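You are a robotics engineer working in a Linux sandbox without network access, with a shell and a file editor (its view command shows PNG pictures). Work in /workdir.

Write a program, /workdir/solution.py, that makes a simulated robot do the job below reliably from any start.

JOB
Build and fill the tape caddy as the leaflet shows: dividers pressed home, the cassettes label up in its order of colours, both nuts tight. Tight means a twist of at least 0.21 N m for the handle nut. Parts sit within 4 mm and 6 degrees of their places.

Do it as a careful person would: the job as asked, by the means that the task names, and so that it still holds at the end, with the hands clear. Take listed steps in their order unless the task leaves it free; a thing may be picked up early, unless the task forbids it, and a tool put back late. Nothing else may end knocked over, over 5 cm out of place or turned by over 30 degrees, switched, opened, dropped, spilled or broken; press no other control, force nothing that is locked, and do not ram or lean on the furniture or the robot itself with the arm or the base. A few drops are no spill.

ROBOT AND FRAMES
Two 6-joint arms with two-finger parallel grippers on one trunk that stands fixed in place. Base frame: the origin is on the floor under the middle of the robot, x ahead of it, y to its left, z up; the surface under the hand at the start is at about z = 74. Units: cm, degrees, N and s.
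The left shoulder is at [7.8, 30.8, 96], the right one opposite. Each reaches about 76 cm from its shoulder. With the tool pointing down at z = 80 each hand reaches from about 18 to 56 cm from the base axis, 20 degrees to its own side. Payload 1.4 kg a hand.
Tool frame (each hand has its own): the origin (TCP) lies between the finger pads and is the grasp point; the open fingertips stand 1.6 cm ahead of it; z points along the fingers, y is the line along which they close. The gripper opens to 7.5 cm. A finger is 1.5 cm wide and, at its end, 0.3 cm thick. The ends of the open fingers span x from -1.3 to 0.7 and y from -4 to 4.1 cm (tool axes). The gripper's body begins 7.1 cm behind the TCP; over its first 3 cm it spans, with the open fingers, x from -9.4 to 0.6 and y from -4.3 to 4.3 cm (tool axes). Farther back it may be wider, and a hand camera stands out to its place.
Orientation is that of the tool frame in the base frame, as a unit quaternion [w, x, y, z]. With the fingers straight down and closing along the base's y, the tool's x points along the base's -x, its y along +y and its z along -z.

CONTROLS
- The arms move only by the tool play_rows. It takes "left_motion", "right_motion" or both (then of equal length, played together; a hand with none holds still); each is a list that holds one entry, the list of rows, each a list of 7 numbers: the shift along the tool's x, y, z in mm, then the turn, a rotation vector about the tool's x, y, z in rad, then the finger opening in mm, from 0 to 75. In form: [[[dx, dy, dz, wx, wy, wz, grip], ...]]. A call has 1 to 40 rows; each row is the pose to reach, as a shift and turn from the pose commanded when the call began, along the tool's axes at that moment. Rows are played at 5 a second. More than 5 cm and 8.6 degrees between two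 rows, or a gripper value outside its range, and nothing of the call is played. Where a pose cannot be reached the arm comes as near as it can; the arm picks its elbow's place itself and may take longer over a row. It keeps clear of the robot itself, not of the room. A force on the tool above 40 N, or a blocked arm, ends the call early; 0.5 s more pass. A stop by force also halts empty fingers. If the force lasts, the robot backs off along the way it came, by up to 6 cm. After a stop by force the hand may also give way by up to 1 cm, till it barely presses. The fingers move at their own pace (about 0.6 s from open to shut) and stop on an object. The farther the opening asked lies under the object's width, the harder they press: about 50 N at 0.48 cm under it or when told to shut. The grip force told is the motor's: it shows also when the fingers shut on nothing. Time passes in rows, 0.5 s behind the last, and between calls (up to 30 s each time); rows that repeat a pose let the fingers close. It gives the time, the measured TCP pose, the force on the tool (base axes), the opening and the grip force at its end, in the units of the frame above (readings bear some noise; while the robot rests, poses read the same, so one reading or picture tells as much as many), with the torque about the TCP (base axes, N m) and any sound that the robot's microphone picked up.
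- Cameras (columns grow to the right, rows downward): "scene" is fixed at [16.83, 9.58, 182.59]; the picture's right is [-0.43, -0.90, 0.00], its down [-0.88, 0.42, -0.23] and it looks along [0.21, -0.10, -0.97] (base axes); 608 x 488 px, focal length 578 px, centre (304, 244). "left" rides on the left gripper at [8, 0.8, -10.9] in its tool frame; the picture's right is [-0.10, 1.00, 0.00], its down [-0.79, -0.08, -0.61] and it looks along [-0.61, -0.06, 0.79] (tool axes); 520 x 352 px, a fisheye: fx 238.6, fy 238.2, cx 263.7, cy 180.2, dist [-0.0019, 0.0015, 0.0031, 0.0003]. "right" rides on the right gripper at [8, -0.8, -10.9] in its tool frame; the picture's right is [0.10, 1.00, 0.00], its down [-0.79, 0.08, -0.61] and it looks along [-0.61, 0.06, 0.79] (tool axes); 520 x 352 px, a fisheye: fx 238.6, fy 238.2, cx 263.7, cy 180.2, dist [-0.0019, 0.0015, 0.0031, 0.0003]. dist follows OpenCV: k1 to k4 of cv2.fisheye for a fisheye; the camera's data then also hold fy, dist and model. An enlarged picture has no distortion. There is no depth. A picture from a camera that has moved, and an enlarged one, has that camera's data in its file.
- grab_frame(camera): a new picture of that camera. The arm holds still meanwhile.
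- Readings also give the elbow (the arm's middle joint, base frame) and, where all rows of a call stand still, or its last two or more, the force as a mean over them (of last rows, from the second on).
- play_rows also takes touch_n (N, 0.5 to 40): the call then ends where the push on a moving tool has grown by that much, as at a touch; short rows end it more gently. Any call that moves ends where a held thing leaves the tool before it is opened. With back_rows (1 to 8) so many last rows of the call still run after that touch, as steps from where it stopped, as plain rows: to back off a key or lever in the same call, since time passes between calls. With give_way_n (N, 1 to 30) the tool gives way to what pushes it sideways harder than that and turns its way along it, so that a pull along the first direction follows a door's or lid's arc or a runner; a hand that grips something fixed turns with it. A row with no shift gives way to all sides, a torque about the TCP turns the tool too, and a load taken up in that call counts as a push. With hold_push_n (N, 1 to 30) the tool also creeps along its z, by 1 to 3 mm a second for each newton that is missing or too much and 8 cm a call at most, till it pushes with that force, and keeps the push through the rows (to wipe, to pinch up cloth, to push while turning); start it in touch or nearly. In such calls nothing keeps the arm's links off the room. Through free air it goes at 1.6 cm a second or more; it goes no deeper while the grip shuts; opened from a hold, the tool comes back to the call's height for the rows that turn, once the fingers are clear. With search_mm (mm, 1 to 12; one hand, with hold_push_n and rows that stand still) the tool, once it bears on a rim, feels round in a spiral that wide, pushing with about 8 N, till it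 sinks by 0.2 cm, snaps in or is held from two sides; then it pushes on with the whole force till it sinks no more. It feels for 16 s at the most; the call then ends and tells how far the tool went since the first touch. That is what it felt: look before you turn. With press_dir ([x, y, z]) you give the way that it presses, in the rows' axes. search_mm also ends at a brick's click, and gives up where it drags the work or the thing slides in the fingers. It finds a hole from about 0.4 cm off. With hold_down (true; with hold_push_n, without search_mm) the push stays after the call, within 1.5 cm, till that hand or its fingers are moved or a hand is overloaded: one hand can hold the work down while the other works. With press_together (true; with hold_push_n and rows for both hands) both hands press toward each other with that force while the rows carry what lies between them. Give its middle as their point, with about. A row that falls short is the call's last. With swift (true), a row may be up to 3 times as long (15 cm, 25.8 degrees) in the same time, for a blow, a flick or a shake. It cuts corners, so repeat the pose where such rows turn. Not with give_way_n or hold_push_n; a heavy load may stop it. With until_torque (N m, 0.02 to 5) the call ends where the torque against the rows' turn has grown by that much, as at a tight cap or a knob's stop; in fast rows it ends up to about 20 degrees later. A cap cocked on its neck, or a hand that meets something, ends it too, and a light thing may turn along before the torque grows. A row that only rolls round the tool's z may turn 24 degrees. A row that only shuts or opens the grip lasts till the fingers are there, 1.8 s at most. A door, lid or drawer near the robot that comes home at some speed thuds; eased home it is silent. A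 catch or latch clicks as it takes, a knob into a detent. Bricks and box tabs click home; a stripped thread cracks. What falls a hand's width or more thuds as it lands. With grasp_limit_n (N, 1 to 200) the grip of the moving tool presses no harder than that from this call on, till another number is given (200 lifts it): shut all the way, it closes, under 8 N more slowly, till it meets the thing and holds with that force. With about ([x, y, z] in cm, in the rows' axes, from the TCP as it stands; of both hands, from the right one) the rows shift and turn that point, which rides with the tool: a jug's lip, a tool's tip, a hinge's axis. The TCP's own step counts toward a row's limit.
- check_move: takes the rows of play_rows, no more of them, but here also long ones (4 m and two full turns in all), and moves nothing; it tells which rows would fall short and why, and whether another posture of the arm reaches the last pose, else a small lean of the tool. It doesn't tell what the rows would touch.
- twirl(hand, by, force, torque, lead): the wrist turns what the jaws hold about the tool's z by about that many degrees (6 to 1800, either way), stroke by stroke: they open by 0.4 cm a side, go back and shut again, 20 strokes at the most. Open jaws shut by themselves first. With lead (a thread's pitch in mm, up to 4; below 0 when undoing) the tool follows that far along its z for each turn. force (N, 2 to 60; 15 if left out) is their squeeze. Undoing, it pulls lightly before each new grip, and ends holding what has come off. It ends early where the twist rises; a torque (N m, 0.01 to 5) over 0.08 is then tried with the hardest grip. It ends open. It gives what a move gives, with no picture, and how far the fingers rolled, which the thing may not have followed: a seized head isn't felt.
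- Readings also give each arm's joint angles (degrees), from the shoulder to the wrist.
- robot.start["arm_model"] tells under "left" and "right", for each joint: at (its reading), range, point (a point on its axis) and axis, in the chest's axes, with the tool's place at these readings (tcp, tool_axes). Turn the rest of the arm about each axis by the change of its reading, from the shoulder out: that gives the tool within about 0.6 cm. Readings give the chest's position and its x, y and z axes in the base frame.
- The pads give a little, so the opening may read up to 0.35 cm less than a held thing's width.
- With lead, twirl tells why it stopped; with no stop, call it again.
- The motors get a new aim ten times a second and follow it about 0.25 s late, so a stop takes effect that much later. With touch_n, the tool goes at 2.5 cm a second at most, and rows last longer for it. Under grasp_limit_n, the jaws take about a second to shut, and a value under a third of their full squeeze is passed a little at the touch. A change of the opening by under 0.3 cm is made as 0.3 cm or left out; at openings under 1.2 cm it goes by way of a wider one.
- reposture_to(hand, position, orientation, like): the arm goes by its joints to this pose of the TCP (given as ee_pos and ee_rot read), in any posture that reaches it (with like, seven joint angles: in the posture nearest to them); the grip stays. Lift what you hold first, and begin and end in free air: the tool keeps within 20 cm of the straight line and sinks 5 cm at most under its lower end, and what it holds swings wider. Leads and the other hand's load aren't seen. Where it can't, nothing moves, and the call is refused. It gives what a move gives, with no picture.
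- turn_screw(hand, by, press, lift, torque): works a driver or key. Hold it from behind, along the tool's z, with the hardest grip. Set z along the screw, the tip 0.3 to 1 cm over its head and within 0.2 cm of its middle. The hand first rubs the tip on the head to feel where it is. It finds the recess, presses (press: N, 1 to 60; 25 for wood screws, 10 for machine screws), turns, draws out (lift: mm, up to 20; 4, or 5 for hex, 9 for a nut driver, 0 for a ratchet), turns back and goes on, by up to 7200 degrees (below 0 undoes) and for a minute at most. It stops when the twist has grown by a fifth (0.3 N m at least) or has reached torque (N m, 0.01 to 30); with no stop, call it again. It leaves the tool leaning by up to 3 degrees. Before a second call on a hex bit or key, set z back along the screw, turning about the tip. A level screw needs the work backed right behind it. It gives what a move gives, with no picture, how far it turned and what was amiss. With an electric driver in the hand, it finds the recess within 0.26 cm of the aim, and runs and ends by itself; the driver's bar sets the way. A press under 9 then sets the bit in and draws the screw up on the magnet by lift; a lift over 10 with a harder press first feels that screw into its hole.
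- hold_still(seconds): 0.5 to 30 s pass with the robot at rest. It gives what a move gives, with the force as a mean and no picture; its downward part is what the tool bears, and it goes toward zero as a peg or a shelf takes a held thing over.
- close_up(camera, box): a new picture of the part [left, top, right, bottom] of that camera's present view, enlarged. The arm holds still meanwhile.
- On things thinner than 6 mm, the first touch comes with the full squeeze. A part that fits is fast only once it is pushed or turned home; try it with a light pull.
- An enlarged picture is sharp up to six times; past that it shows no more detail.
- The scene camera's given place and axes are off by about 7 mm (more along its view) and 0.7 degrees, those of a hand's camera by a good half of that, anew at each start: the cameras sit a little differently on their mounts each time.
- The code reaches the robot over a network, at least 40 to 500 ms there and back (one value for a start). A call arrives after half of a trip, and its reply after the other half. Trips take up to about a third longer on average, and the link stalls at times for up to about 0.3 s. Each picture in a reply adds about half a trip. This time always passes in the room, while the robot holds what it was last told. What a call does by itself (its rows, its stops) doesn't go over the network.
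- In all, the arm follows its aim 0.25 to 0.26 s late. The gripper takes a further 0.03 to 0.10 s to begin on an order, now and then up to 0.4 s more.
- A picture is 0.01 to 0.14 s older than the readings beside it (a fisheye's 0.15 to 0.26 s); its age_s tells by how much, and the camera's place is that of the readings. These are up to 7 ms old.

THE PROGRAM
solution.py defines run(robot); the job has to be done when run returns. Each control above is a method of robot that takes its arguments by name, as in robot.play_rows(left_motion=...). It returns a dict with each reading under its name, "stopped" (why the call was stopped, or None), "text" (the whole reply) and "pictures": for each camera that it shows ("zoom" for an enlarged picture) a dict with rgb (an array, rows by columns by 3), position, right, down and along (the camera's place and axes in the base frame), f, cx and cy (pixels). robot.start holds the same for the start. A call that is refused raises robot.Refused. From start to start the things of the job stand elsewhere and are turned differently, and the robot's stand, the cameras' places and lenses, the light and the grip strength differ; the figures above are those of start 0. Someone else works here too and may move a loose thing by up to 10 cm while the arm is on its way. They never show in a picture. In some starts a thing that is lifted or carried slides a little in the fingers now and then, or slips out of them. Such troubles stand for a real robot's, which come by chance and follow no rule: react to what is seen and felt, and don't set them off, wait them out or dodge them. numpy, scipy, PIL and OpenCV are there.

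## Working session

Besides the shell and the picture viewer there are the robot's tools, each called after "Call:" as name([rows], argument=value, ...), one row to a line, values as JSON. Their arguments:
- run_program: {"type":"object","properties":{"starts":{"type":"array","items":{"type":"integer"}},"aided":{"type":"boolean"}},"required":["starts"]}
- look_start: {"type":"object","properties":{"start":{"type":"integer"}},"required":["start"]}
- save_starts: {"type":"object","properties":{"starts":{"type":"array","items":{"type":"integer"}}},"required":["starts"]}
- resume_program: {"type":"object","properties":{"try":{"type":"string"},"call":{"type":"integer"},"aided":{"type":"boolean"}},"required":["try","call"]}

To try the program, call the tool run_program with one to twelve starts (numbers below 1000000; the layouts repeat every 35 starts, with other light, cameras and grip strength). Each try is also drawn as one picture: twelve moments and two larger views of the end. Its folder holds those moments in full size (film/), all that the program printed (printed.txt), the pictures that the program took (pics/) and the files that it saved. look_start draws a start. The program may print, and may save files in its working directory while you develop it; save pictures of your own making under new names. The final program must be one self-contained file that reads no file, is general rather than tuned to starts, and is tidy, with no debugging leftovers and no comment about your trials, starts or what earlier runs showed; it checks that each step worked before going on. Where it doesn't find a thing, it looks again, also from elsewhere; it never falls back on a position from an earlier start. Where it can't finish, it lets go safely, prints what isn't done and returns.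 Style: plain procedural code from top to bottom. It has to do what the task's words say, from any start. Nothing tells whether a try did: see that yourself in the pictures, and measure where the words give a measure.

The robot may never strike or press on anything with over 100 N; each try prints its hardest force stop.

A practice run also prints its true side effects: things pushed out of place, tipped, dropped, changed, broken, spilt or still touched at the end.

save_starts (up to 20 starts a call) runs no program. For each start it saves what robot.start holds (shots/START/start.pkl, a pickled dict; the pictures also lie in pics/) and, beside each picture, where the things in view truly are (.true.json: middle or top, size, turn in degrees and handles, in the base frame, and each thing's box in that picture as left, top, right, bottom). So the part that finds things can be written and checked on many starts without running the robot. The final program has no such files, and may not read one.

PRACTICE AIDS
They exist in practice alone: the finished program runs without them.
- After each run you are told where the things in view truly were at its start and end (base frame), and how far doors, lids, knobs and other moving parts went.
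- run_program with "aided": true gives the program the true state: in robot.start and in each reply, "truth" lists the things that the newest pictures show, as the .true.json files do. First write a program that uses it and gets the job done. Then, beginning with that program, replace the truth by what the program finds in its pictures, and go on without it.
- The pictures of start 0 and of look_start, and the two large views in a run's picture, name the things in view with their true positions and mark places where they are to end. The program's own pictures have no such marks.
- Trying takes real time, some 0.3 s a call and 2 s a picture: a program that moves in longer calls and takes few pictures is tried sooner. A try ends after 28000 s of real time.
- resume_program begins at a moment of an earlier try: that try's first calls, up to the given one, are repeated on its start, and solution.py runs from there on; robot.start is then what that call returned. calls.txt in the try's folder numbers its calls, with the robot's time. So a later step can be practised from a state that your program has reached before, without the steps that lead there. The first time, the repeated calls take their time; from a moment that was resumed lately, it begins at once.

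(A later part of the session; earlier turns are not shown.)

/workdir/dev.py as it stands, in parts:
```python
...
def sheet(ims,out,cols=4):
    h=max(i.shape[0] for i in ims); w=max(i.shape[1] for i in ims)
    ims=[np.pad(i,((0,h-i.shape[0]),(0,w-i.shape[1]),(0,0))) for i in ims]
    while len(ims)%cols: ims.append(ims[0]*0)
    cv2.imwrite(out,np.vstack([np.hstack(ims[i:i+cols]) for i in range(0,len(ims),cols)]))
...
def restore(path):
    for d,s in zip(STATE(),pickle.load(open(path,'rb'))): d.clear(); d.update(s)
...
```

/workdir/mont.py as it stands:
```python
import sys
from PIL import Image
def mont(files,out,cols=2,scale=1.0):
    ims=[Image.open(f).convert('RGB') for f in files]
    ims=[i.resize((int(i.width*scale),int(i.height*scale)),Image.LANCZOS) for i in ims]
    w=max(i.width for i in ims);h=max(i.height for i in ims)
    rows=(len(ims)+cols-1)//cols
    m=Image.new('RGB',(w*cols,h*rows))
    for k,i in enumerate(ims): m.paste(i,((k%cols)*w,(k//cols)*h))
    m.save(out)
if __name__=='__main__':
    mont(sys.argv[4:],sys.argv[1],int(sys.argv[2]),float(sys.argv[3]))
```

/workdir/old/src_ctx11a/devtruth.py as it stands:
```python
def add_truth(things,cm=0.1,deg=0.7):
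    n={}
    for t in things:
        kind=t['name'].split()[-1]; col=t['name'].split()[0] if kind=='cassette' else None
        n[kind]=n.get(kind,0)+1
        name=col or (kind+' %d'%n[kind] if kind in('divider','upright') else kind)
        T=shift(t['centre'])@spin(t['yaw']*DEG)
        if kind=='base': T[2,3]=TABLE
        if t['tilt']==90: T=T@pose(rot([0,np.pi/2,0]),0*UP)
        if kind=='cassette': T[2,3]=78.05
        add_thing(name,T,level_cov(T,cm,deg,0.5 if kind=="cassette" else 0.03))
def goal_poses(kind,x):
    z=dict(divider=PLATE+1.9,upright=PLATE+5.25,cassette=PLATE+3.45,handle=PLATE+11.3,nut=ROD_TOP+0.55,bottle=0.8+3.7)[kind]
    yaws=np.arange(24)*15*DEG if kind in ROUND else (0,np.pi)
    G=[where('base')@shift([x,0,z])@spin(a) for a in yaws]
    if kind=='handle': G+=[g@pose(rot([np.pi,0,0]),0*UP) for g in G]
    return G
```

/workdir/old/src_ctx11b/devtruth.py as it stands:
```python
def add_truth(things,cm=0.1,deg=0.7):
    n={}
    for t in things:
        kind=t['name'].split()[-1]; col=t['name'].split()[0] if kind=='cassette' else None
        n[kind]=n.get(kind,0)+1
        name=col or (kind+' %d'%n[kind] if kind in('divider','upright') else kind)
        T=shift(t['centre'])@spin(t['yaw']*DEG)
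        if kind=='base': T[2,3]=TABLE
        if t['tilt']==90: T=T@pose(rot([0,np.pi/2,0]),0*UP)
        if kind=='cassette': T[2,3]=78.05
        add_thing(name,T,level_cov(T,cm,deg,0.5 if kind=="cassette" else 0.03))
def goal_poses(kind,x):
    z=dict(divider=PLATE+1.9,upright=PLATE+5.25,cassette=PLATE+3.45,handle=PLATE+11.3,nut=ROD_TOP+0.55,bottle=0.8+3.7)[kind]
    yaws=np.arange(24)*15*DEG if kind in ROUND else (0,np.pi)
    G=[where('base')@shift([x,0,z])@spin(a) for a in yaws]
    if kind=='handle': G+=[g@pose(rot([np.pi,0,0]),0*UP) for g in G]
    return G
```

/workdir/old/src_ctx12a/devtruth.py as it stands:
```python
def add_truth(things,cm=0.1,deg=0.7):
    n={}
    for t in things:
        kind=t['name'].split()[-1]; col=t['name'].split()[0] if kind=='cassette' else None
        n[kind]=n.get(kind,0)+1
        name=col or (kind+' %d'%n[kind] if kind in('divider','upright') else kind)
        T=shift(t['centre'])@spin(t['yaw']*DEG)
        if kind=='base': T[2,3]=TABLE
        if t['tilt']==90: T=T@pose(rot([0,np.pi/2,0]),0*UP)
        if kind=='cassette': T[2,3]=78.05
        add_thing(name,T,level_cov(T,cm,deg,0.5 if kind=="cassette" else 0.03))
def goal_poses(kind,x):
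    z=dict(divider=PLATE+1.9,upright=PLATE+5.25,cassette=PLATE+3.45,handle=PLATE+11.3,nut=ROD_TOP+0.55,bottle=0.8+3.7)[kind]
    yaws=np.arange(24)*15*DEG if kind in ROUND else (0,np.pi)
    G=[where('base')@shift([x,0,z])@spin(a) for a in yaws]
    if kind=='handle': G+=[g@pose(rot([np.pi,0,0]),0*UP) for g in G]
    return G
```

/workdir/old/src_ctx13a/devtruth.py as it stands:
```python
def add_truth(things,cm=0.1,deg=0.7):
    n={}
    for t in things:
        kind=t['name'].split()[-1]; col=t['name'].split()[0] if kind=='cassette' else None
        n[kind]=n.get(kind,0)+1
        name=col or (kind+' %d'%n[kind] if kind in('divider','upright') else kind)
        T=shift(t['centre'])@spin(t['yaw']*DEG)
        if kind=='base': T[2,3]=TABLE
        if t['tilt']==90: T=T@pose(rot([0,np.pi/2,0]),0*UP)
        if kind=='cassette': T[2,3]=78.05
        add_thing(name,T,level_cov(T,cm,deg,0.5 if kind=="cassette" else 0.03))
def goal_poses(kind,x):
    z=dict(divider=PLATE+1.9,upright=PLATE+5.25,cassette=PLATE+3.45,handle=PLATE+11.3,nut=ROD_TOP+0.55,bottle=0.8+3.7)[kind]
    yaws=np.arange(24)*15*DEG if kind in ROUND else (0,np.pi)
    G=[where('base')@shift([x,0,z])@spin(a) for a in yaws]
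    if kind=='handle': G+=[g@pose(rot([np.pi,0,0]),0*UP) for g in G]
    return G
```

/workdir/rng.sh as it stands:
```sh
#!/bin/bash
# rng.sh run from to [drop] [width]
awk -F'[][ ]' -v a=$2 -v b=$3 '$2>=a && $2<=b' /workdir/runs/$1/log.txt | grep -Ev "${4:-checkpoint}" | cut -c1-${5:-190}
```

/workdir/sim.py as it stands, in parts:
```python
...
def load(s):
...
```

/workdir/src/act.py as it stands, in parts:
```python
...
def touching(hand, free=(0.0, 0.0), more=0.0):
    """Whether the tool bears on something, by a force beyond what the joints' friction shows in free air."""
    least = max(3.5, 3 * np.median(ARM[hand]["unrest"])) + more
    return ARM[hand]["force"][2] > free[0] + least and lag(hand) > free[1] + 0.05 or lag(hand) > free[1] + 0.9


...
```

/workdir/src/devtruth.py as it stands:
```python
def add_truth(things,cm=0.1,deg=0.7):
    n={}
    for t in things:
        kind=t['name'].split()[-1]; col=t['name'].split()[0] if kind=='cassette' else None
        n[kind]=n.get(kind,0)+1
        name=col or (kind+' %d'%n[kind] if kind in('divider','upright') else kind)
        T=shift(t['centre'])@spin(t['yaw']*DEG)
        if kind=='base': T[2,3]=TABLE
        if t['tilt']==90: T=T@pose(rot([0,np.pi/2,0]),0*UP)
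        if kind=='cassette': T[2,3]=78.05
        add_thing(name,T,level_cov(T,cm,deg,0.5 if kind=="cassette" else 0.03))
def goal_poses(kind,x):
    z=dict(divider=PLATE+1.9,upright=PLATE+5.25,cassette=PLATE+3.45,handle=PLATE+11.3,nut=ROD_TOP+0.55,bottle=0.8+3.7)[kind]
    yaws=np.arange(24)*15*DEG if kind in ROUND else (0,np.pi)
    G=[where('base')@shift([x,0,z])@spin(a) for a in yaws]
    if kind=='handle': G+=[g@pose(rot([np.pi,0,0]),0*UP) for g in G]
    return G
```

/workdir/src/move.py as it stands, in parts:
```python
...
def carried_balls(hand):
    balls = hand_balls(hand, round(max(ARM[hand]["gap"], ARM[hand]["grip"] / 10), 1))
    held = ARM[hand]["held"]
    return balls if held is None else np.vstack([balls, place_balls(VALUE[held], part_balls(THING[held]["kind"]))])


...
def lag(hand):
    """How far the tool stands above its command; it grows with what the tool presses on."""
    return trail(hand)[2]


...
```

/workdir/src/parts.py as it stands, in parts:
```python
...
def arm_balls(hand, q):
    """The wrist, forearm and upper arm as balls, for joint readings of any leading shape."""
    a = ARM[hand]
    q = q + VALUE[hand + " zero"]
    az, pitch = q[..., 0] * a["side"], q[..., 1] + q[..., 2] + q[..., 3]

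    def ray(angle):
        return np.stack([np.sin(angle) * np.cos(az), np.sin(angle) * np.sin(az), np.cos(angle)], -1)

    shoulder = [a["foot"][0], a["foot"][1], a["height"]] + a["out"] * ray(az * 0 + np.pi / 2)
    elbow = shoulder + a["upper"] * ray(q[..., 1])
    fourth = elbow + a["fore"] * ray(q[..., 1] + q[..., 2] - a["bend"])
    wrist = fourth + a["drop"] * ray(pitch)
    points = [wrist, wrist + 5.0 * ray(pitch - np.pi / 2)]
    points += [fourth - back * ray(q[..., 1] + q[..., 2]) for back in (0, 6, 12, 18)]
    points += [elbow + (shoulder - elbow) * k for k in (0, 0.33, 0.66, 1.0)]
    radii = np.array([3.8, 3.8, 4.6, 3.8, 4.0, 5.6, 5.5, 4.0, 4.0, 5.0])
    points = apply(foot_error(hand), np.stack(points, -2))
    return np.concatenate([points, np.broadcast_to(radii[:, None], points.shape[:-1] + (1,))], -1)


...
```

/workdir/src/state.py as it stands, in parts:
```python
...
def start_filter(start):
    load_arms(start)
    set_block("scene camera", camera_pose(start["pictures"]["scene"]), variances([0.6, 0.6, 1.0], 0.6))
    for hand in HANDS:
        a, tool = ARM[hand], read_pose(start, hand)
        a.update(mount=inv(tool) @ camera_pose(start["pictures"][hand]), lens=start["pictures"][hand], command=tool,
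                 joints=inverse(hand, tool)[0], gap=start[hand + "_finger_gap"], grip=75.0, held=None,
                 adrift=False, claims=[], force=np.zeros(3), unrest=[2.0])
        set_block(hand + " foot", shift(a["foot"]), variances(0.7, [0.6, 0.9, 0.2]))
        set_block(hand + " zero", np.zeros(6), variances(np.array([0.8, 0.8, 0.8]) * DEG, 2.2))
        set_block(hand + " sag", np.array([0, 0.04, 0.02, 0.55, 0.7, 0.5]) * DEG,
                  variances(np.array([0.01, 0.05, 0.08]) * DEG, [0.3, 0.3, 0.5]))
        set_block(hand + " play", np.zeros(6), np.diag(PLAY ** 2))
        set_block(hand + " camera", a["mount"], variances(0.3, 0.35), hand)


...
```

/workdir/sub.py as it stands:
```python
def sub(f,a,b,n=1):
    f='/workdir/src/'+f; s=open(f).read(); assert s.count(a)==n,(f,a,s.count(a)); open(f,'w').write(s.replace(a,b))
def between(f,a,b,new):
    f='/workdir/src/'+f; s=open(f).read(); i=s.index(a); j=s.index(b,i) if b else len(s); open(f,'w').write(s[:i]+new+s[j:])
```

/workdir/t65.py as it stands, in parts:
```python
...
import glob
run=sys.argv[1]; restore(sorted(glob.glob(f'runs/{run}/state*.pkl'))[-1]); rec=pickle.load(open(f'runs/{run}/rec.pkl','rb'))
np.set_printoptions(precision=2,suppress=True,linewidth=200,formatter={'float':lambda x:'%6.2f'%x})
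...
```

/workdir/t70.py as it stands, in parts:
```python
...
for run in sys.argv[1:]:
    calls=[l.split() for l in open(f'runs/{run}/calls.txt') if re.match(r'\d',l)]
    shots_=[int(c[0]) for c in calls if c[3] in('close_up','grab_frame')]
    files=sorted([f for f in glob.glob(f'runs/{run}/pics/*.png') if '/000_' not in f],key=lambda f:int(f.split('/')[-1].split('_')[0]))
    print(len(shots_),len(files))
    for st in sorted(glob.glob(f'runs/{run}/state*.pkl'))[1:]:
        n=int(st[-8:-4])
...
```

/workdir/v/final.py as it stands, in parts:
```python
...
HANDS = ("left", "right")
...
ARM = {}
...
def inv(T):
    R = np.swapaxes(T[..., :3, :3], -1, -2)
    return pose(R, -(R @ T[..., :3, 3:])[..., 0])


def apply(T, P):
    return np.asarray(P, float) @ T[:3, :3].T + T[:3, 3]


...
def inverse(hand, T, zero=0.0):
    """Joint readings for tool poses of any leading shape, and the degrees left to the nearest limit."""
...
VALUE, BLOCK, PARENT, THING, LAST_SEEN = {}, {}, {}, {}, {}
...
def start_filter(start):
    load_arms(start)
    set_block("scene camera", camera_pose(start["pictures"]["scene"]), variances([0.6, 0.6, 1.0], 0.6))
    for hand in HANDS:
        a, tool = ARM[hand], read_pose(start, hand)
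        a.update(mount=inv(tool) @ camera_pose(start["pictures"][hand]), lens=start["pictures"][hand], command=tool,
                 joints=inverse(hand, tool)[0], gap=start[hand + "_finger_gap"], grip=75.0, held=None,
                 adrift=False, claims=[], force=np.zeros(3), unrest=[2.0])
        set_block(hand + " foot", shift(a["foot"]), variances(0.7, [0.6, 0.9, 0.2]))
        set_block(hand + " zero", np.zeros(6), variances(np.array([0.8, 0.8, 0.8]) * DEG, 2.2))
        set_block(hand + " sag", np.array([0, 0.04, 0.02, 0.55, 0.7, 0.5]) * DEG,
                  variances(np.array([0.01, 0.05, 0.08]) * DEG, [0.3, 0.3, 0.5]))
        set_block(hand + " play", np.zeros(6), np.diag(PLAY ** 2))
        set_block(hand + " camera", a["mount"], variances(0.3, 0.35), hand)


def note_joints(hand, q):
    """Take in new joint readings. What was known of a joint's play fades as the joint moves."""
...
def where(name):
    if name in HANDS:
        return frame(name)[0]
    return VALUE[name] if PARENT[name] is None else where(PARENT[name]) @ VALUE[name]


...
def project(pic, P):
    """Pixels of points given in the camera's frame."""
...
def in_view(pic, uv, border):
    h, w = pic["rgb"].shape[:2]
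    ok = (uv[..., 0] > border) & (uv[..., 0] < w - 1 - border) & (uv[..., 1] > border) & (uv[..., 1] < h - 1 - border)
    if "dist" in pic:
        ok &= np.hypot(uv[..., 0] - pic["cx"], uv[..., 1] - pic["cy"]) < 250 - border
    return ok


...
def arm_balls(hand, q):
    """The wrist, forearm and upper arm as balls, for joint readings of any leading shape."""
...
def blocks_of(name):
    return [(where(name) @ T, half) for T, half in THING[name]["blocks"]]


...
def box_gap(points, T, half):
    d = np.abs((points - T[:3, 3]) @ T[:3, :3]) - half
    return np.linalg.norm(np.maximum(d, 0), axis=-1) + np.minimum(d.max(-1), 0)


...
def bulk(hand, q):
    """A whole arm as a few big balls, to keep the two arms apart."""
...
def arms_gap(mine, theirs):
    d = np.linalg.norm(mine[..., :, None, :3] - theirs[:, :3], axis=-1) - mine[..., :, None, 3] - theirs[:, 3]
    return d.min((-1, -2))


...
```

```bash
cd /workdir && export OMP_NUM_THREADS=1 && cat > t98.py <<'E'
exec(open('/workdir/dev.py').read())
restore('/workdir/runs/040_start106/state0496.pkl')
R=pickle.load(open('runs/040_start106/rec.pkl','rb'))
for r in R:
    if r[0]<=534: note_joints(r[1],inverse(r[1],r[5])[0])
for r in R:
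    if r[0] in (539,540,541,545):
        q=inverse('left',r[5])[0]; B=arm_balls('left',q)
        print(r[0]); 
        if r[0]==540: print(B.round(1))
        for n in THING:
            if PARENT[n] in HANDS: continue
            g=np.array([box_gap(B[:,:3],T,h)-B[:,3] for T,h in blocks_of(n)])
            if g.min()<6: print(n,g.min().round(2),np.unravel_index(g.argmin(),g.shape))
        print('other',arms_gap(B,bulk('right',ARM['right']['joints'])))
for n in THING: print(n,where(n)[:3,3].round(1),end='; ')
print(blocks_of('base'), where('right')[:3,3])
E
python t98.py; grep -n "^53[0-9]\|^54[0-9]" runs/040_start106/calls.txt | cut -c1-120 | head -20
```

```text
539
base 1.6 (np.int64(3), np.int64(1))
other 44.80001710492753
540
[[ 46.5  13.   91.5   3.8]
 [ 51.1  11.   92.    3.8]
 [ 45.8  13.2  98.9   4.6]
 [ 42.1  14.8 103.3   3.8]
 [ 38.4  16.4 107.7   4. ]
 [ 34.6  18.  112.1   5.6]
 [ 26.6  21.6 112.9   5.5]
 [ 20.5  24.4 107.3   4. ]
 [ 14.4  27.1 101.6   4. ]
 [  8.2  30.   95.9   5. ]]
base 1.0 (np.int64(3), np.int64(1))
other 44.87784105792138
541
base 0.73 (np.int64(3), np.int64(1))
other 45.0851832666188
545
base 0.35 (np.int64(3), np.int64(1))
other 45.215356414861134
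leaflet [ 81.  -19.4  87.9]; base [53.4 -6.8 74. ]; rack [43.9 27.5 75.2]; handle [60.2 42.1 74.8]; bottle [ 53.2 -42.5  77.7]; upright 1 [ 38.2 -27.9  79.3]; upright 2 [ 59.3 -29.3  79.2]; divider 1 [53.9  0.6 77.9]; divider 2 [ 60.6 -55.3  74.7]; divider 3 [54.1  4.  77.9]; divider 4 [ 38.8 -48.7  74.7]; divider 5 [ 54.1 -52.5  74.7]; divider 6 [ 39.1 -40.2  74.7]; nut 2 [63.5 17.  74.7]; purple [43.2 37.4 78. ]; red [43.4 34.1 78. ]; black [43.6 30.8 78. ]; yellow [43.9 27.5 78. ]; green [44.1 24.2 78.1]; orange [44.3 20.9 78.1]; blue [44.5 17.6 78.1]; nut 1 [39.   6.6 74.8]; [(array([[-0.061,  0.998,  0.001, 53.424],
       [-0.998, -0.061, -0.001, -6.763],
       [-0.001, -0.002,  1.   , 75.004],
       [ 0.   ,  0.   ,  0.   ,  1.   ]]), array([16.6,  6.6,  1. ])), (array([[-0.061,  0.998,  0.001, 47.484],
       [-0.998, -0.061, -0.001, -3.996],
       [-0.001, -0.002,  1.   , 76.466],
       [ 0.   ,  0.   ,  0.   ,  1.   ]]), array([11.  ,  0.5 ,  0.45])), (array([[-0.061,  0.998,  0.001, 51.677],
       [-0.998, -0.061, -0.001, -4.253],
       [-0.001, -0.002,  1.   , 76.56 ],
       [ 0.   ,  0.   ,  0.   ,  1.   ]]), array([12.325,  0.3  ,  0.55 ])), (array([[-0.061,  0.998,  0.001, 54.317],
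       [-0.998, -0.061, -0.001,  7.626],
       [-0.001, -0.002,  1.   , 81.723],
       [ 0.   ,  0.   ,  0.   ,  1.   ]]), array([0.45, 0.45, 7.7 ])), (array([[-0.061,  0.998,  0.001, 59.662],
       [-0.998, -0.061, -0.001, -4.742],
       [-0.001, -0.002,  1.   , 76.447],
       [ 0.   ,  0.   ,  0.   ,  1.   ]]), array([11.  ,  0.5 ,  0.45])), (array([[-0.061,  0.998,  0.001, 55.47 ],
       [-0.998, -0.061, -0.001, -4.486],
       [-0.001, -0.002,  1.   , 76.554],
       [ 0.   ,  0.   ,  0.   ,  1.   ]]), array([12.325,  0.3  ,  0.55 ])), (array([[ -0.061,   0.998,   0.001,  52.845],
       [ -0.998,  -0.061,  -0.001, -16.379],
       [ -0.001,  -0.002,   1.   ,  81.691],
       [  0.   ,   0.   ,   0.   ,   1.   ]]), array([0.45, 0.45, 7.7 ]))] [ 21.542 -41.037  99.731]
530:530 810.8 s close_up
531:531 811.0 s close_up
532:532 817.2 s play_rows
533:533 820.0 s play_rows
534:534 823.7 s play_rows
535:535 823.8 s close_up
536:536 824.3 s close_up
537:537 826.4 s play_rows
538:538 826.5 s close_up
539:539 828.0 s play_rows
540:540 829.2 s play_rows
541:541 830.7 s play_rows
542:542 830.8 s close_up
543:543 832.2 s play_rows
544:544 833.6 s play_rows
545:545 834.6 s play_rows
546:546 835.5 s reposture_to
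547:547 836.3 s reposture_to
548:548 836.4 s close_up
549:549 842.0 s play_rows
```

View /workdir/runs/040_start106/o0535.jpg

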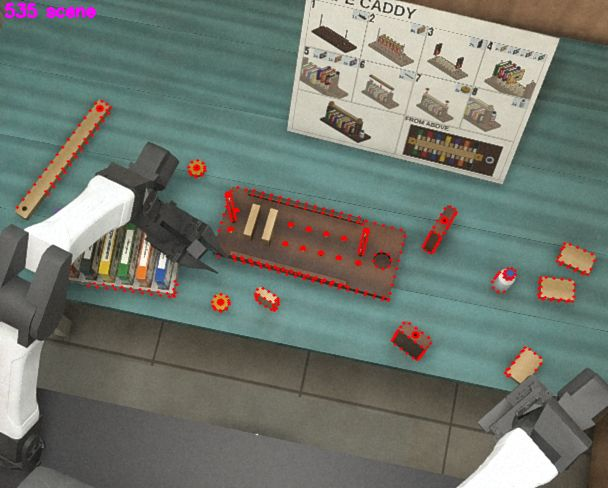

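```bash
cd /workdir && export OMP_NUM_THREADS=1 && ls runs/040_start106/pics | grep -c scene; cat > t99.py <<'E'
exec(open('/workdir/dev.py').read())
import glob
restore('/workdir/runs/040_start106/state0496.pkl')
R=pickle.load(open('runs/040_start106/rec.pkl','rb'))
calls=[l.split() for l in open('runs/040_start106/calls.txt')]
files=sorted(glob.glob('runs/040_start106/pics/*.json'),key=lambda f:int(os.path.basename(f).split('_')[0]))
print([os.path.basename(f) for f in files[:12]],len(files),sum(c[3] in('close_up','grab_frame') for c in calls))
print(json.load(open(files[30])))
E
python t99.py
```

```text
4
['000_left.json', '000_scene.json', '000_right.json', '004_scene.json', '005_zoom.json', '006_zoom.json', '007_zoom.json', '008_zoom.json', '009_zoom.json', '010_zoom.json', '012_zoom.json', '013_zoom.json'] 636 633
{'position': [6.33, -14.88, 221.19], 'right': [0.1974, -0.9803, 0.0], 'down': [-0.9486, -0.1911, -0.2524], 'along': [0.2474, 0.0498, -0.9676], 'f': 2717.3, 'cx': 924.2, 'cy': 440.6, 'age_s': 0.056}
```

```bash
cd /workdir && export OMP_NUM_THREADS=1 && cat > t99.py <<'E'
exec(open('/workdir/dev.py').read())
import glob
ims=[]
for run,st in (('040_start106','0496'),('040_start83',None),('040_start87',None)):
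    st=sorted(glob.glob(f'runs/{run}/state*.pkl'))[-2]
    restore(st)
    R=pickle.load(open(f'runs/{run}/rec.pkl','rb'))
    calls=[l.split() for l in open(f'runs/{run}/calls.txt')]
    files=sorted(glob.glob(f'runs/{run}/pics/*.png'),key=lambda f:int(os.path.basename(f).split('_')[0]))[3:]
    nums=[int(c[0]) for c in calls if c[3] in('close_up','grab_frame')]
    cand=[]
    for n,f in zip(nums,files):
        j=json.load(open(f[:-4]+'.json'))
        if j['position'][2]<150: continue
        for h in HANDS:
            r=[r for r in R if r[0]<n and r[1]==h]
            if r: note_joints(h,inverse(h,r[-1][5])[0])
        for h in HANDS:
            q=ARM[h]['joints']; B=arm_balls(h,q)
            pic=dict(j,rgb=np.zeros((488,608,3)))
            P=apply(inv(where('scene camera')),B[:,:3]); uv=project(pic,P)
            if in_view(pic,uv[:3],50).all(): cand.append((np.degrees(q[1]+q[2]+q[3]),n,f,uv,B[:,3]*j['f']/P[:,2],j['f']/P[0,2]))
    for want in (120,150,178,200):
        c=min(cand,key=lambda c:abs(c[0]-want)-c[5]) 
        im=cv2.imread(c[2]); s=12/c[5]
        M=np.array([[s,0,190-s*c[3][0][0]],[0,s,170-s*c[3][0][1]]]); im=cv2.warpAffine(im,M,(380,400),flags=cv2.INTER_CUBIC)
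        im=(255*(im/255)**0.6).astype(np.uint8)
        for u,r in zip(c[3][:6],c[4]): cv2.circle(im,tuple((M@np.r_[u,1]).astype(int).tolist()),int(r*s),(0,0,255),1,cv2.LINE_AA)
        cv2.putText(im,'%d p%.0f'%(c[1],c[0]),(4,16),0,0.55,(255,0,255),2); ims.append(im)
sheet(ims,'v/arm.jpg',4)
E
python t99.py
```

```text
(no output)
```

View /workdir/v/arm.jpg

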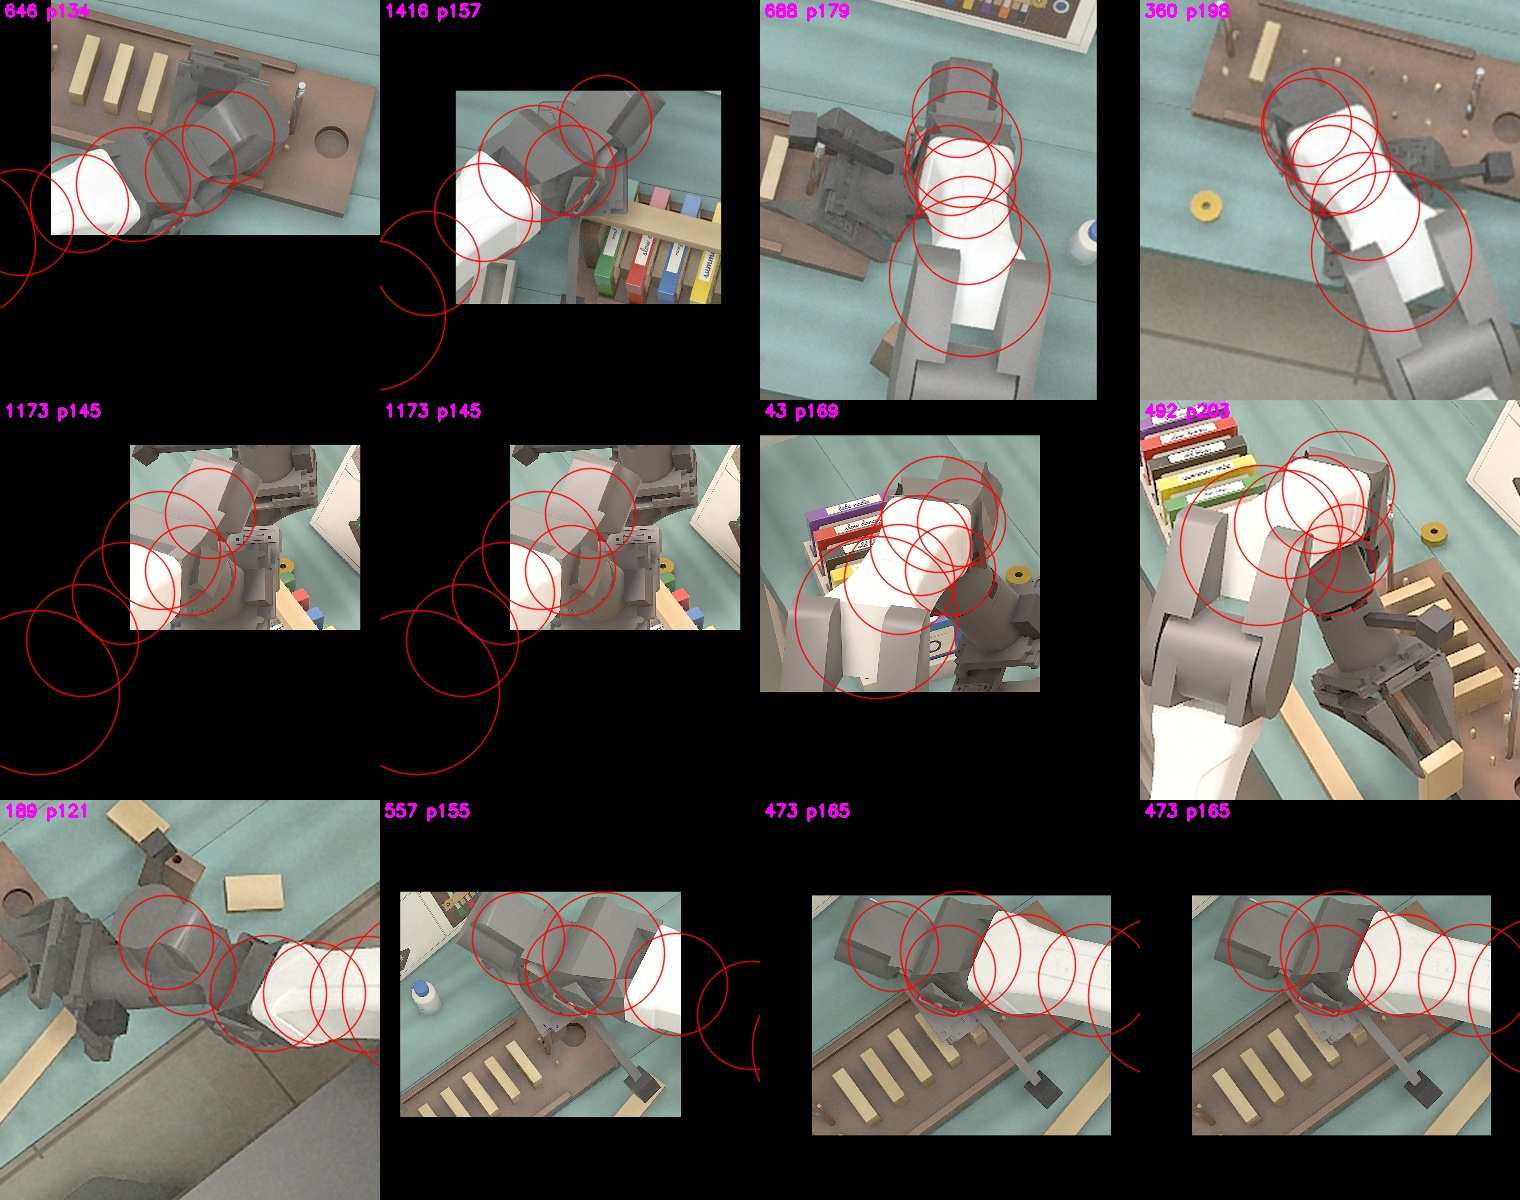

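```bash
cd /workdir && cat > e4.py <<'E'
from sub import *
sub('parts.py','wrist + 5.0 * ray(pitch - np.pi / 2)','wrist + 6.2 * ray(pitch - np.pi / 2)')
sub('parts.py','[3.8, 3.8, 4.6, 3.8, 4.0, 5.6','[3.8, 4.7, 4.9, 3.8, 4.0, 5.6')
sub('move.py','''        held = ARM[hand]["held"]
        if held and''','''        ARM[hand]["leaning"] = any(hand in key and "leant" in key for key in reply)
        held = ARM[hand]["held"]
        if held and''')
sub('state.py','adrift=False, claims=[]','adrift=False, leaning=False, claims=[]')
sub('act.py','''    """Whether the tool bears on something, by a force beyond what the joints' friction shows in free air."""
    least = max(3.5, 3 * np.median(ARM[hand]["unrest"])) + more
    return ARM[hand]["force"][2] > free[0] + least and lag(hand) > free[1] + 0.05 or lag(hand) > free[1] + 0.9
''','''    """Whether the arm bears on something, by a force beyond what the joints' friction shows in free air."""
    pushed = ARM[hand]["force"][2] > free[0] + max(3.5, 3 * np.median(ARM[hand]["unrest"])) + more
    return lag(hand) > free[1] + (0.05 if pushed else 0.9) or ARM[hand]["leaning"]
''')
E
python e4.py; ./rng.sh 040_start81 455 900 'track scene|sink|track (left|right) (base|divider [13456]|nut|upr|bott|hand|rack)|settled|push' 140 | head -150
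```

```text
[455 654s 55] track right divider 2 share 1 98 surprise 2.49 [ 0.01  0.   -0.05 -0.05  0.03 -0.01] 
[456 655s 55] gripped divider 2 5.92 6
[458 657s 55] track right divider 2 share 1 71 surprise 0.902 [-0.01  0.01 -0.04 -0.26  0.13  0.07] 
[463 669s 56] track right divider 2 share 0.958 71 surprise 0.0811 [-0.    0.    0.   -0.06 -0.04  0.03] 
[465 672s 56] put 0.328 -0.0308 [-1.3 -0.9  0.4]
[466 673s 56] put 0.0596 -0.0793 [ 0.  -1.1  1.1]
[467 675s 56] put -0.0371 0.0422 [-1.2 -1.4  3. ]
[468 676s 56] put -0.0436 0.254 [-1.1 -1.7  4.1]
[472 680s 56] track right divider 2 share 1 92 surprise 1.6 [ 0.02 -0.06  0.06  0.03  0.   -0.15] 
[473 680s 56] COST 1.63
[473 680s 56] PLAN divider 2 0 [('left', 1.4, [50.7, 9.3, 77.9])]
[477 691s 57] track left divider 2 share 0.852 27 surprise 0.66 [-0.09 -0.02 -0.02 -0.04  0.13  0.36] 
[479 694s 57] track left divider 2 share 0.926 108 surprise 1.51 [ 0.01  0.09  0.01  0.04  0.05 -0.41] 
[479 694s 57] holes divider 2 1 0.703 [1.   1.02] False True 1.4
[483 698s 57] track left divider 2 share 0.66 159 surprise 1.59 [ 0.03  0.04 -0.02  0.01  0.04 -0.19] 
[485 701s 57] gripped divider 2 1.32 1.4
[487 703s 57] track left divider 2 share 0.844 64 surprise 6.38 [ 0.01  0.08 -0.05 -1.06 -0.23  0.17] 
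[487 703s 57] holes divider 2 1 0.577 [0.99 1.08] False True 1.4
[491 712s 57] track left divider 2 share 0.344 64 surprise 0.077 [ 0.    0.01  0.   -0.04 -0.03 -0.01] 
[493 712s 57] track left divider 2 share 0.373 51 surprise 0.0833 [ 0.    0.01 -0.    0.   -0.01  0.01] 
[493 712s 57] sighted left doubt 0.062 [ 0.01 -0.08  4.8  -0.15  0.18 -0.22]
[496 714s 58] track left divider 2 share 0.75 56 surprise 63.3 [ 0.01  0.42  0.32  1.69  0.28 -0.93] WIDE
[496 714s 58] sighted left doubt 0.077 [ 0.13  0.7   1.8   2.05  0.28 -0.77]
[498 714s 58] sighted scene doubt 0.077 [ 0.13  0.7   1.8   2.06  0.28 -0.76]
[501 721s 58] track right divider 2 share 0.487 39 surprise 1.05 [ 0.   -0.01 -0.03 -0.26  0.01  0.15] 
[501 721s 58] sighted right doubt 0.079 [ 0.13  0.69  1.76  2.11  0.24 -0.76]
[514 737s 58] BLOCKED divider 2 1.41
[516 738s 58] track left divider 2 share 0.623 69 surprise 0.594 [ 0.    0.05  0.04  0.27  0.16 -0.07] 
[516 738s 58] holes divider 2 1 0.548 [1.08 1.2 ] False True 1.4
[518 738s 59] track left divider 2 share 0.604 53 surprise 0.146 [ 0.   -0.01 -0.01  0.01  0.07  0.03] 
[518 738s 59] sighted left doubt 0.050 [0.05 0.13 1.74 0.32 0.32 0.07]
[520 738s 59] sighted scene doubt 0.050 [0.05 0.13 1.74 0.34 0.33 0.07]
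[523 741s 59] track right divider 2 share 0 51 surprise 0.000172 [0. 0. 0. 0. 0. 0.] 
[523 741s 59] sighted right doubt 0.053 [0.08 0.13 1.75 0.42 0.29 0.18]
[532 752s 59] BLOCKED divider 2 1.4
[534 753s 59] track left divider 2 share 0.643 70 surprise 0.0949 [-0.    0.01  0.01  0.12  0.05 -0.02] 
[534 753s 59] holes divider 2 1 0.547 [1.06 1.21] False True 1.4
[542 763s 59] BLOCKED divider 2 1.4
[544 764s 59] track left divider 2 share 0.611 54 surprise 3.41 [-0.   -0.02 -0.02  0.97 -0.04  0.08] 
[544 764s 59] holes divider 2 1 0.535 [1.07 1.22] False True 1.4
[549 770s 59] BLOCKED divider 2 1.31
[551 772s 60] track left divider 2 share 0.577 71 surprise 0.0736 [ 0.   -0.   -0.    0.14  0.03 -0.01] 
[551 772s 60] holes divider 2 1 0.533 [1.01 1.18] False True 1.4
[553 772s 60] track left divider 2 share 0.545 55 surprise 0.14 [ 0.    0.   -0.    0.06  0.05 -0.02] 
[553 772s 60] sighted left doubt 0.048 [ 0.26  0.17  1.43  0.91  0.09 -0.12]
[555 772s 60] sighted scene doubt 0.048 [ 0.26  0.17  1.43  0.94  0.05 -0.11]
[558 775s 60] track right divider 2 share 0.1 40 surprise 0.584 [ 0.01 -0.02 -0.03 -0.13 -0.04  0.01] 
[558 775s 60] sighted right doubt 0.050 [ 0.27  0.18  1.45  0.94 -0.03 -0.08]
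[569 788s 60] BLOCKED divider 2 1.36
[571 789s 61] track left divider 2 share 0.536 69 surprise 0.246 [-0.    0.02  0.02  0.18  0.06 -0.01] 
[571 789s 61] holes divider 2 1 0.531 [1.12 1.2 ] False True 1.4
[580 800s 61] BLOCKED divider 2 1.35
[582 801s 61] track left divider 2 share 0.652 69 surprise 0.131 [-0.   -0.01 -0.01  0.1   0.01 -0.01] 
[582 801s 61] holes divider 2 1 0.53 [1.07 1.21] False True 1.4
[590 811s 61] BLOCKED divider 2 1.42
[592 812s 61] track left divider 2 share 0.618 68 surprise 0.1 [-0.    0.01  0.01  0.14  0.01  0.01] 
[592 812s 61] holes divider 2 1 0.528 [1.09 1.2 ] False True 1.4
[594 814s 61] track left divider 2 share 0.275 69 surprise 0.0409 [0.   0.01 0.01 0.07 0.01 0.02] 
[594 814s 61] SETBACK fit
[594 814s 61] COST 0.807
[594 814s 61] PLAN divider 2 0 [('left', 1.4, [50.7, 9.3, 77.9])]
[597 816s 62] track left divider 2 share 0.29 69 surprise 0.0356 [-0.    0.01  0.01  0.06 -0.01  0.01] 
[599 816s 62] track left divider 2 share 0.409 44 surprise 0.138 [-0.   -0.01  0.    0.02 -0.03  0.07] 
[599 816s 62] sighted left doubt 0.087 [ 0.14 -0.07  4.56 -0.1   0.24  0.15]
[602 818s 62] track left divider 2 share 0.535 43 surprise 0.0917 [-0.   -0.   -0.    0.    0.    0.08] 
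[602 818s 62] sighted left doubt 0.067 [-0.08  0.19  1.78 -0.1   0.01 -0.15]
[604 818s 62] sighted scene doubt 0.067 [-0.08  0.19  1.78 -0.1   0.01 -0.15]
[607 822s 63] track right divider 2 share 0.283 46 surprise 0.797 [ 0.01 -0.04 -0.01 -0.    0.03  0.05] 
[607 822s 63] sighted right doubt 0.069 [-0.08  0.19  1.77 -0.05 -0.04 -0.07]
[615 832s 63] BLOCKED divider 2 1.41
[617 833s 63] track left divider 2 share 0.672 67 surprise 0.0741 [-0.    0.02  0.01  0.12  0.02  0.  ] 
[617 833s 63] holes divider 2 1 0.526 [1.07 1.19] False True 1.4
[619 833s 63] track left divider 2 share 0.614 44 surprise 0.088 [-0.    0.    0.01  0.02 -0.01  0.05] 
[619 833s 63] sighted left doubt 0.047 [-0.04  0.25  1.55  0.68 -0.02 -0.19]
[621 833s 63] sighted scene doubt 0.047 [-0.03  0.25  1.55  0.7   0.01 -0.19]
[624 837s 64] track right divider 2 share 0.545 44 surprise 3.24 [-0.01  0.07  0.07  0.23  0.03 -0.03] 
[624 837s 64] sighted right doubt 0.027 [ 0.01  0.33  1.6   1.    0.02 -0.23]
[635 850s 64] BLOCKED divider 2 1.46
[637 851s 64] track left divider 2 share 0.596 57 surprise 1.06 [-0.   -0.02 -0.02  0.48  0.    0.07] 
[637 851s 64] holes divider 2 1 0.517 [1.11 1.19] False True 1.4
[645 861s 64] BLOCKED divider 2 1.45
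[647 862s 64] track left divider 2 share 0.509 57 surprise 0.275 [-0.   -0.02 -0.01  0.12 -0.01  0.07] 
[647 862s 64] holes divider 2 1 0.516 [1.11 1.2 ] False True 1.4
[654 871s 64] BLOCKED divider 2 1.37
[656 872s 64] track left divider 2 share 0.526 57 surprise 0.0887 [ 0.    0.01  0.    0.14 -0.01 -0.03] 
[656 872s 64] holes divider 2 1 0.514 [1.09 1.19] False True 1.4
[658 872s 64] track left divider 2 share 0.509 55 surprise 0.17 [ 0.   -0.    0.    0.01  0.02 -0.05] 
[658 872s 65] sighted left doubt 0.049 [ 0.23  0.36  1.43  0.37 -0.21  0.  ]
[660 872s 65] sighted scene doubt 0.049 [ 0.23  0.36  1.43  0.38 -0.24  0.02]
[663 875s 65] track right divider 2 share 0.387 31 surprise 2.73 [-0.01  0.08  0.06  0.26  0.04 -0.03] 
[663 875s 65] sighted right doubt 0.051 [ 0.26  0.36  1.44  0.33 -0.27  0.05]
[671 885s 65] BLOCKED divider 2 1.39
[673 886s 65] track left divider 2 share 0.63 54 surprise 0.755 [-0.   -0.02 -0.01  0.38 -0.01  0.06] 
[673 886s 65] holes divider 2 1 0.509 [1.06 1.19] False True 1.4
[681 896s 65] BLOCKED divider 2 1.39
[683 897s 65] track left divider 2 share 0.611 54 surprise 0.188 [-0.    0.   -0.    0.22 -0.01  0.05] 
[683 897s 65] holes divider 2 1 0.507 [1.07 1.15] False True 1.4
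[694 910s 66] BLOCKED divider 2 1.3
[696 912s 66] track left divider 2 share 0.681 69 surprise 1.05 [ 0.   -0.02 -0.01  0.52  0.01 -0.03] 
[698 914s 66] track left divider 2 share 0.3 70 surprise 0.0482 [ 0.    0.   -0.    0.11  0.01 -0.02] 
[698 914s 66] SETBACK fit
[698 914s 66] COST inf
[698 914s 66] ASIDE PLAN divider 2 []
[698 914s 67] COST 0.545
[698 914s 67] ASIDE PLAN divider 2 [('left', 1.4, [37.5, 3.0, 75.9])]
[703 926s 67] track left divider 2 share 0.912 68 surprise 25.1 [-0.   -0.17  0.13 -3.38  0.05 -0.02] WIDE
[703 926s 67] holes divider 2 1 0.538 [0.75 0.97] False False 1.4
[706 930s 67] put 0.517 0.197 [-0.1 -0.1  5.6]
[710 934s 67] track left divider 2 share 0.898 108 surprise 3.95 [ 0.09 -0.18  0.04 -0.39 -0.02  0.13] 
[710 934s 67] holes divider 2 1 0.694 [1.04 0.96] False True 1.4
[713 938s 68] track left divider 2 share 0.923 52 surprise 3.95 [-0.12 -0.09 -0.02 -0.13  0.14  0.34] 
[713 938s 68] holes divider 2 1 0.772 [1.01 0.99] False True None
[713 938s 68] COST 1.66
[713 938s 68] PLAN divider 2 0 [('left', 1.4, [50.7, 9.3, 77.9])]
[715 938s 68] track left divider 2 share 0.93 43 surprise 0.147 [ 0.   -0.    0.01 -0.07  0.02  0.08] 
[715 938s 68] holes divider 2 1 0.773 [1.01 1.  ] False True 1.4
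[717 941s 68] track left divider 2 share 1 108 surprise 2.79 [ 0.08  0.01 -0.02 -0.2   0.04 -0.08] 
[717 941s 68] holes divider 2 1 0.696 [1.04 0.94] False True 1.4
[721 945s 68] track left divider 2 share 0.963 162 surprise 2.38 [ 0.04 -0.02  0.03 -0.23  0.09 -0.26] 
[724 949s 68] gripped divider 2 1.32 1.4
[726 951s 69] track left divider 2 share 0.891 64 surprise 3.24 [ 0.01 -0.11 -0.07 -0.54 -0.08  0.08] 
[726 951s 69] holes divider 2 1 0.577 [1.05 1.04] False True 1.4
[730 959s 69] track left divider 2 share 0.328 64 surprise 0.124 [ 0.    0.01 -0.01  0.14  0.01 -0.02] 
[732 959s 69] track left divider 2 share 0.275 51 surprise 0.0796 [ 0.   -0.   -0.    0.13  0.02  0.05] 
[732 959s 69] sighted left doubt 0.062 [-0.19  0.02  4.54 -0.09  0.28 -0.38]
[735 962s 69] track left divider 2 share 0.833 54 surprise 54.3 [ 0.    0.35  0.27  1.46  0.25 -1.  ] WIDE
[735 962s 70] sighted left doubt 0.134 [ 0.12  0.75  1.82  1.85  0.01 -0.98]
[737 962s 70] sighted scene doubt 0.134 [ 0.12  0.75  1.82  1.86  0.01 -0.98]
[741 971s 70] track right divider 2 share 0.0312 32 surprise 0.411 [ 0.   -0.07 -0.06 -0.3  -0.05  0.09] 
[741 971s 70] sighted right doubt 0.135 [ 0.16  0.75  1.84  1.87 -0.1  -0.96]
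[748 980s 70] BLOCKED divider 2 1.36
[750 982s 71] track left divider 2 share 0.615 52 surprise 0.212 [-0.   -0.01 -0.01 -0.02 -0.03  0.17] 
[750 982s 71] holes divider 2 1 0.557 [1.11 1.16] False True 1.4
[752 982s 71] track left divider 2 share 0.604 53 surprise 0.204 [0.01 0.01 0.01 0.09 0.07 0.03] 
[752 982s 71] sighted left doubt 0.054 [ 0.02 -0.06  1.63  0.24  0.02  0.23]
[754 982s 71] sighted scene doubt 0.054 [ 0.02 -0.07  1.63  0.25  0.02  0.23]
[757 986s 72] track right divider 2 share 0.0943 53 surprise 5.54 [ 0.01  0.12  0.06  0.3   0.06 -0.01] 
[757 986s 72] sighted right doubt 0.057 [ 0.05 -0.06  1.62  0.19 -0.05  0.26]
[770 1001s 72] BLOCKED divider 2 1.33
[772 1002s 72] track left divider 2 share 0.597 67 surprise 0.797 [ 0.    0.02  0.01  0.48  0.09 -0.05] 
[772 1002s 72] holes divider 2 1 0.55 [1.12 1.17] False True 1.4
[781 1013s 72] BLOCKED divider 2 1.44
[783 1014s 72] track left divider 2 share 0.515 68 surprise 0.136 [ 0.    0.    0.01  0.14  0.05 -0.01] 
[783 1014s 72] holes divider 2 1 0.548 [1.14 1.12] False True 1.4
[792 1024s 72] BLOCKED divider 2 1.35
[794 1026s 72] track left divider 2 share 0.576 66 surprise 0.162 [0.   0.02 0.01 0.13 0.06 0.01] 
[794 1026s 72] holes divider 2 1 0.547 [1.16 1.14] False True 1.4
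[796 1026s 73] track left divider 2 share 0.528 53 surprise 0.179 [ 0.    0.01  0.    0.09  0.03 -0.02] 
[796 1026s 73] sighted left doubt 0.048 [ 0.1   0.12  1.56 -0.01  0.26  0.3 ]
[798 1026s 73] sighted scene doubt 0.048 [ 0.1   0.12  1.56 -0.01  0.27  0.31]
```

```bash
cd /workdir && python mont.py v/m.jpg 3 1 runs/040_start81/o0487.jpg runs/040_start81/o0491.jpg runs/040_start81/o0493.jpg runs/040_start81/o0496.jpg runs/040_start81/o0501.jpg runs/040_start81/o0523.jpg; ./rng.sh 040_start81 800 1100 'track|sink|settled|push|holes|sighted|COST|put' 140 | head -50
```

```text
[811 1042s 73] BLOCKED divider 2 1.43
[821 1053s 73] BLOCKED divider 2 1.4
[832 1064s 74] BLOCKED divider 2 1.4
[836 1067s 74] SETBACK fit
[836 1067s 74] PLAN divider 2 0 [('left', 1.4, [50.7, 9.3, 77.9])]
[855 1083s 76] BLOCKED divider 2 1.37
[874 1100s 77] BLOCKED divider 2 1.31
[885 1112s 77] BLOCKED divider 2 1.36
[895 1123s 77] BLOCKED divider 2 1.34
[915 1141s 78] BLOCKED divider 2 1.43
[924 1151s 78] BLOCKED divider 2 1.4
[938 1166s 79] BLOCKED divider 2 1.45
[942 1169s 79] SETBACK fit
[942 1169s 79] ASIDE PLAN divider 2 []
[942 1169s 80] ASIDE PLAN divider 2 [('left', 1.4, [37.5, 3.0, 75.9])]
[958 1196s 81] PLAN divider 2 0 [('left', 1.4, [50.7, 9.3, 77.9])]
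[969 1206s 81] gripped divider 2 1.32 1.4
[995 1239s 83] BLOCKED divider 2 1.36
[1012 1254s 84] BLOCKED divider 2 1.37
[1023 1265s 84] BLOCKED divider 2 1.33
[1036 1279s 84] BLOCKED divider 2 1.42
[1054 1295s 85] BLOCKED divider 2 1.35
[1065 1306s 86] BLOCKED divider 2 1.39
[1080 1322s 86] BLOCKED divider 2 1.39
[1084 1325s 86] SETBACK fit
[1084 1325s 86] PLAN divider 2 0 [('left', 1.4, [50.7, 9.3, 77.9])]
```

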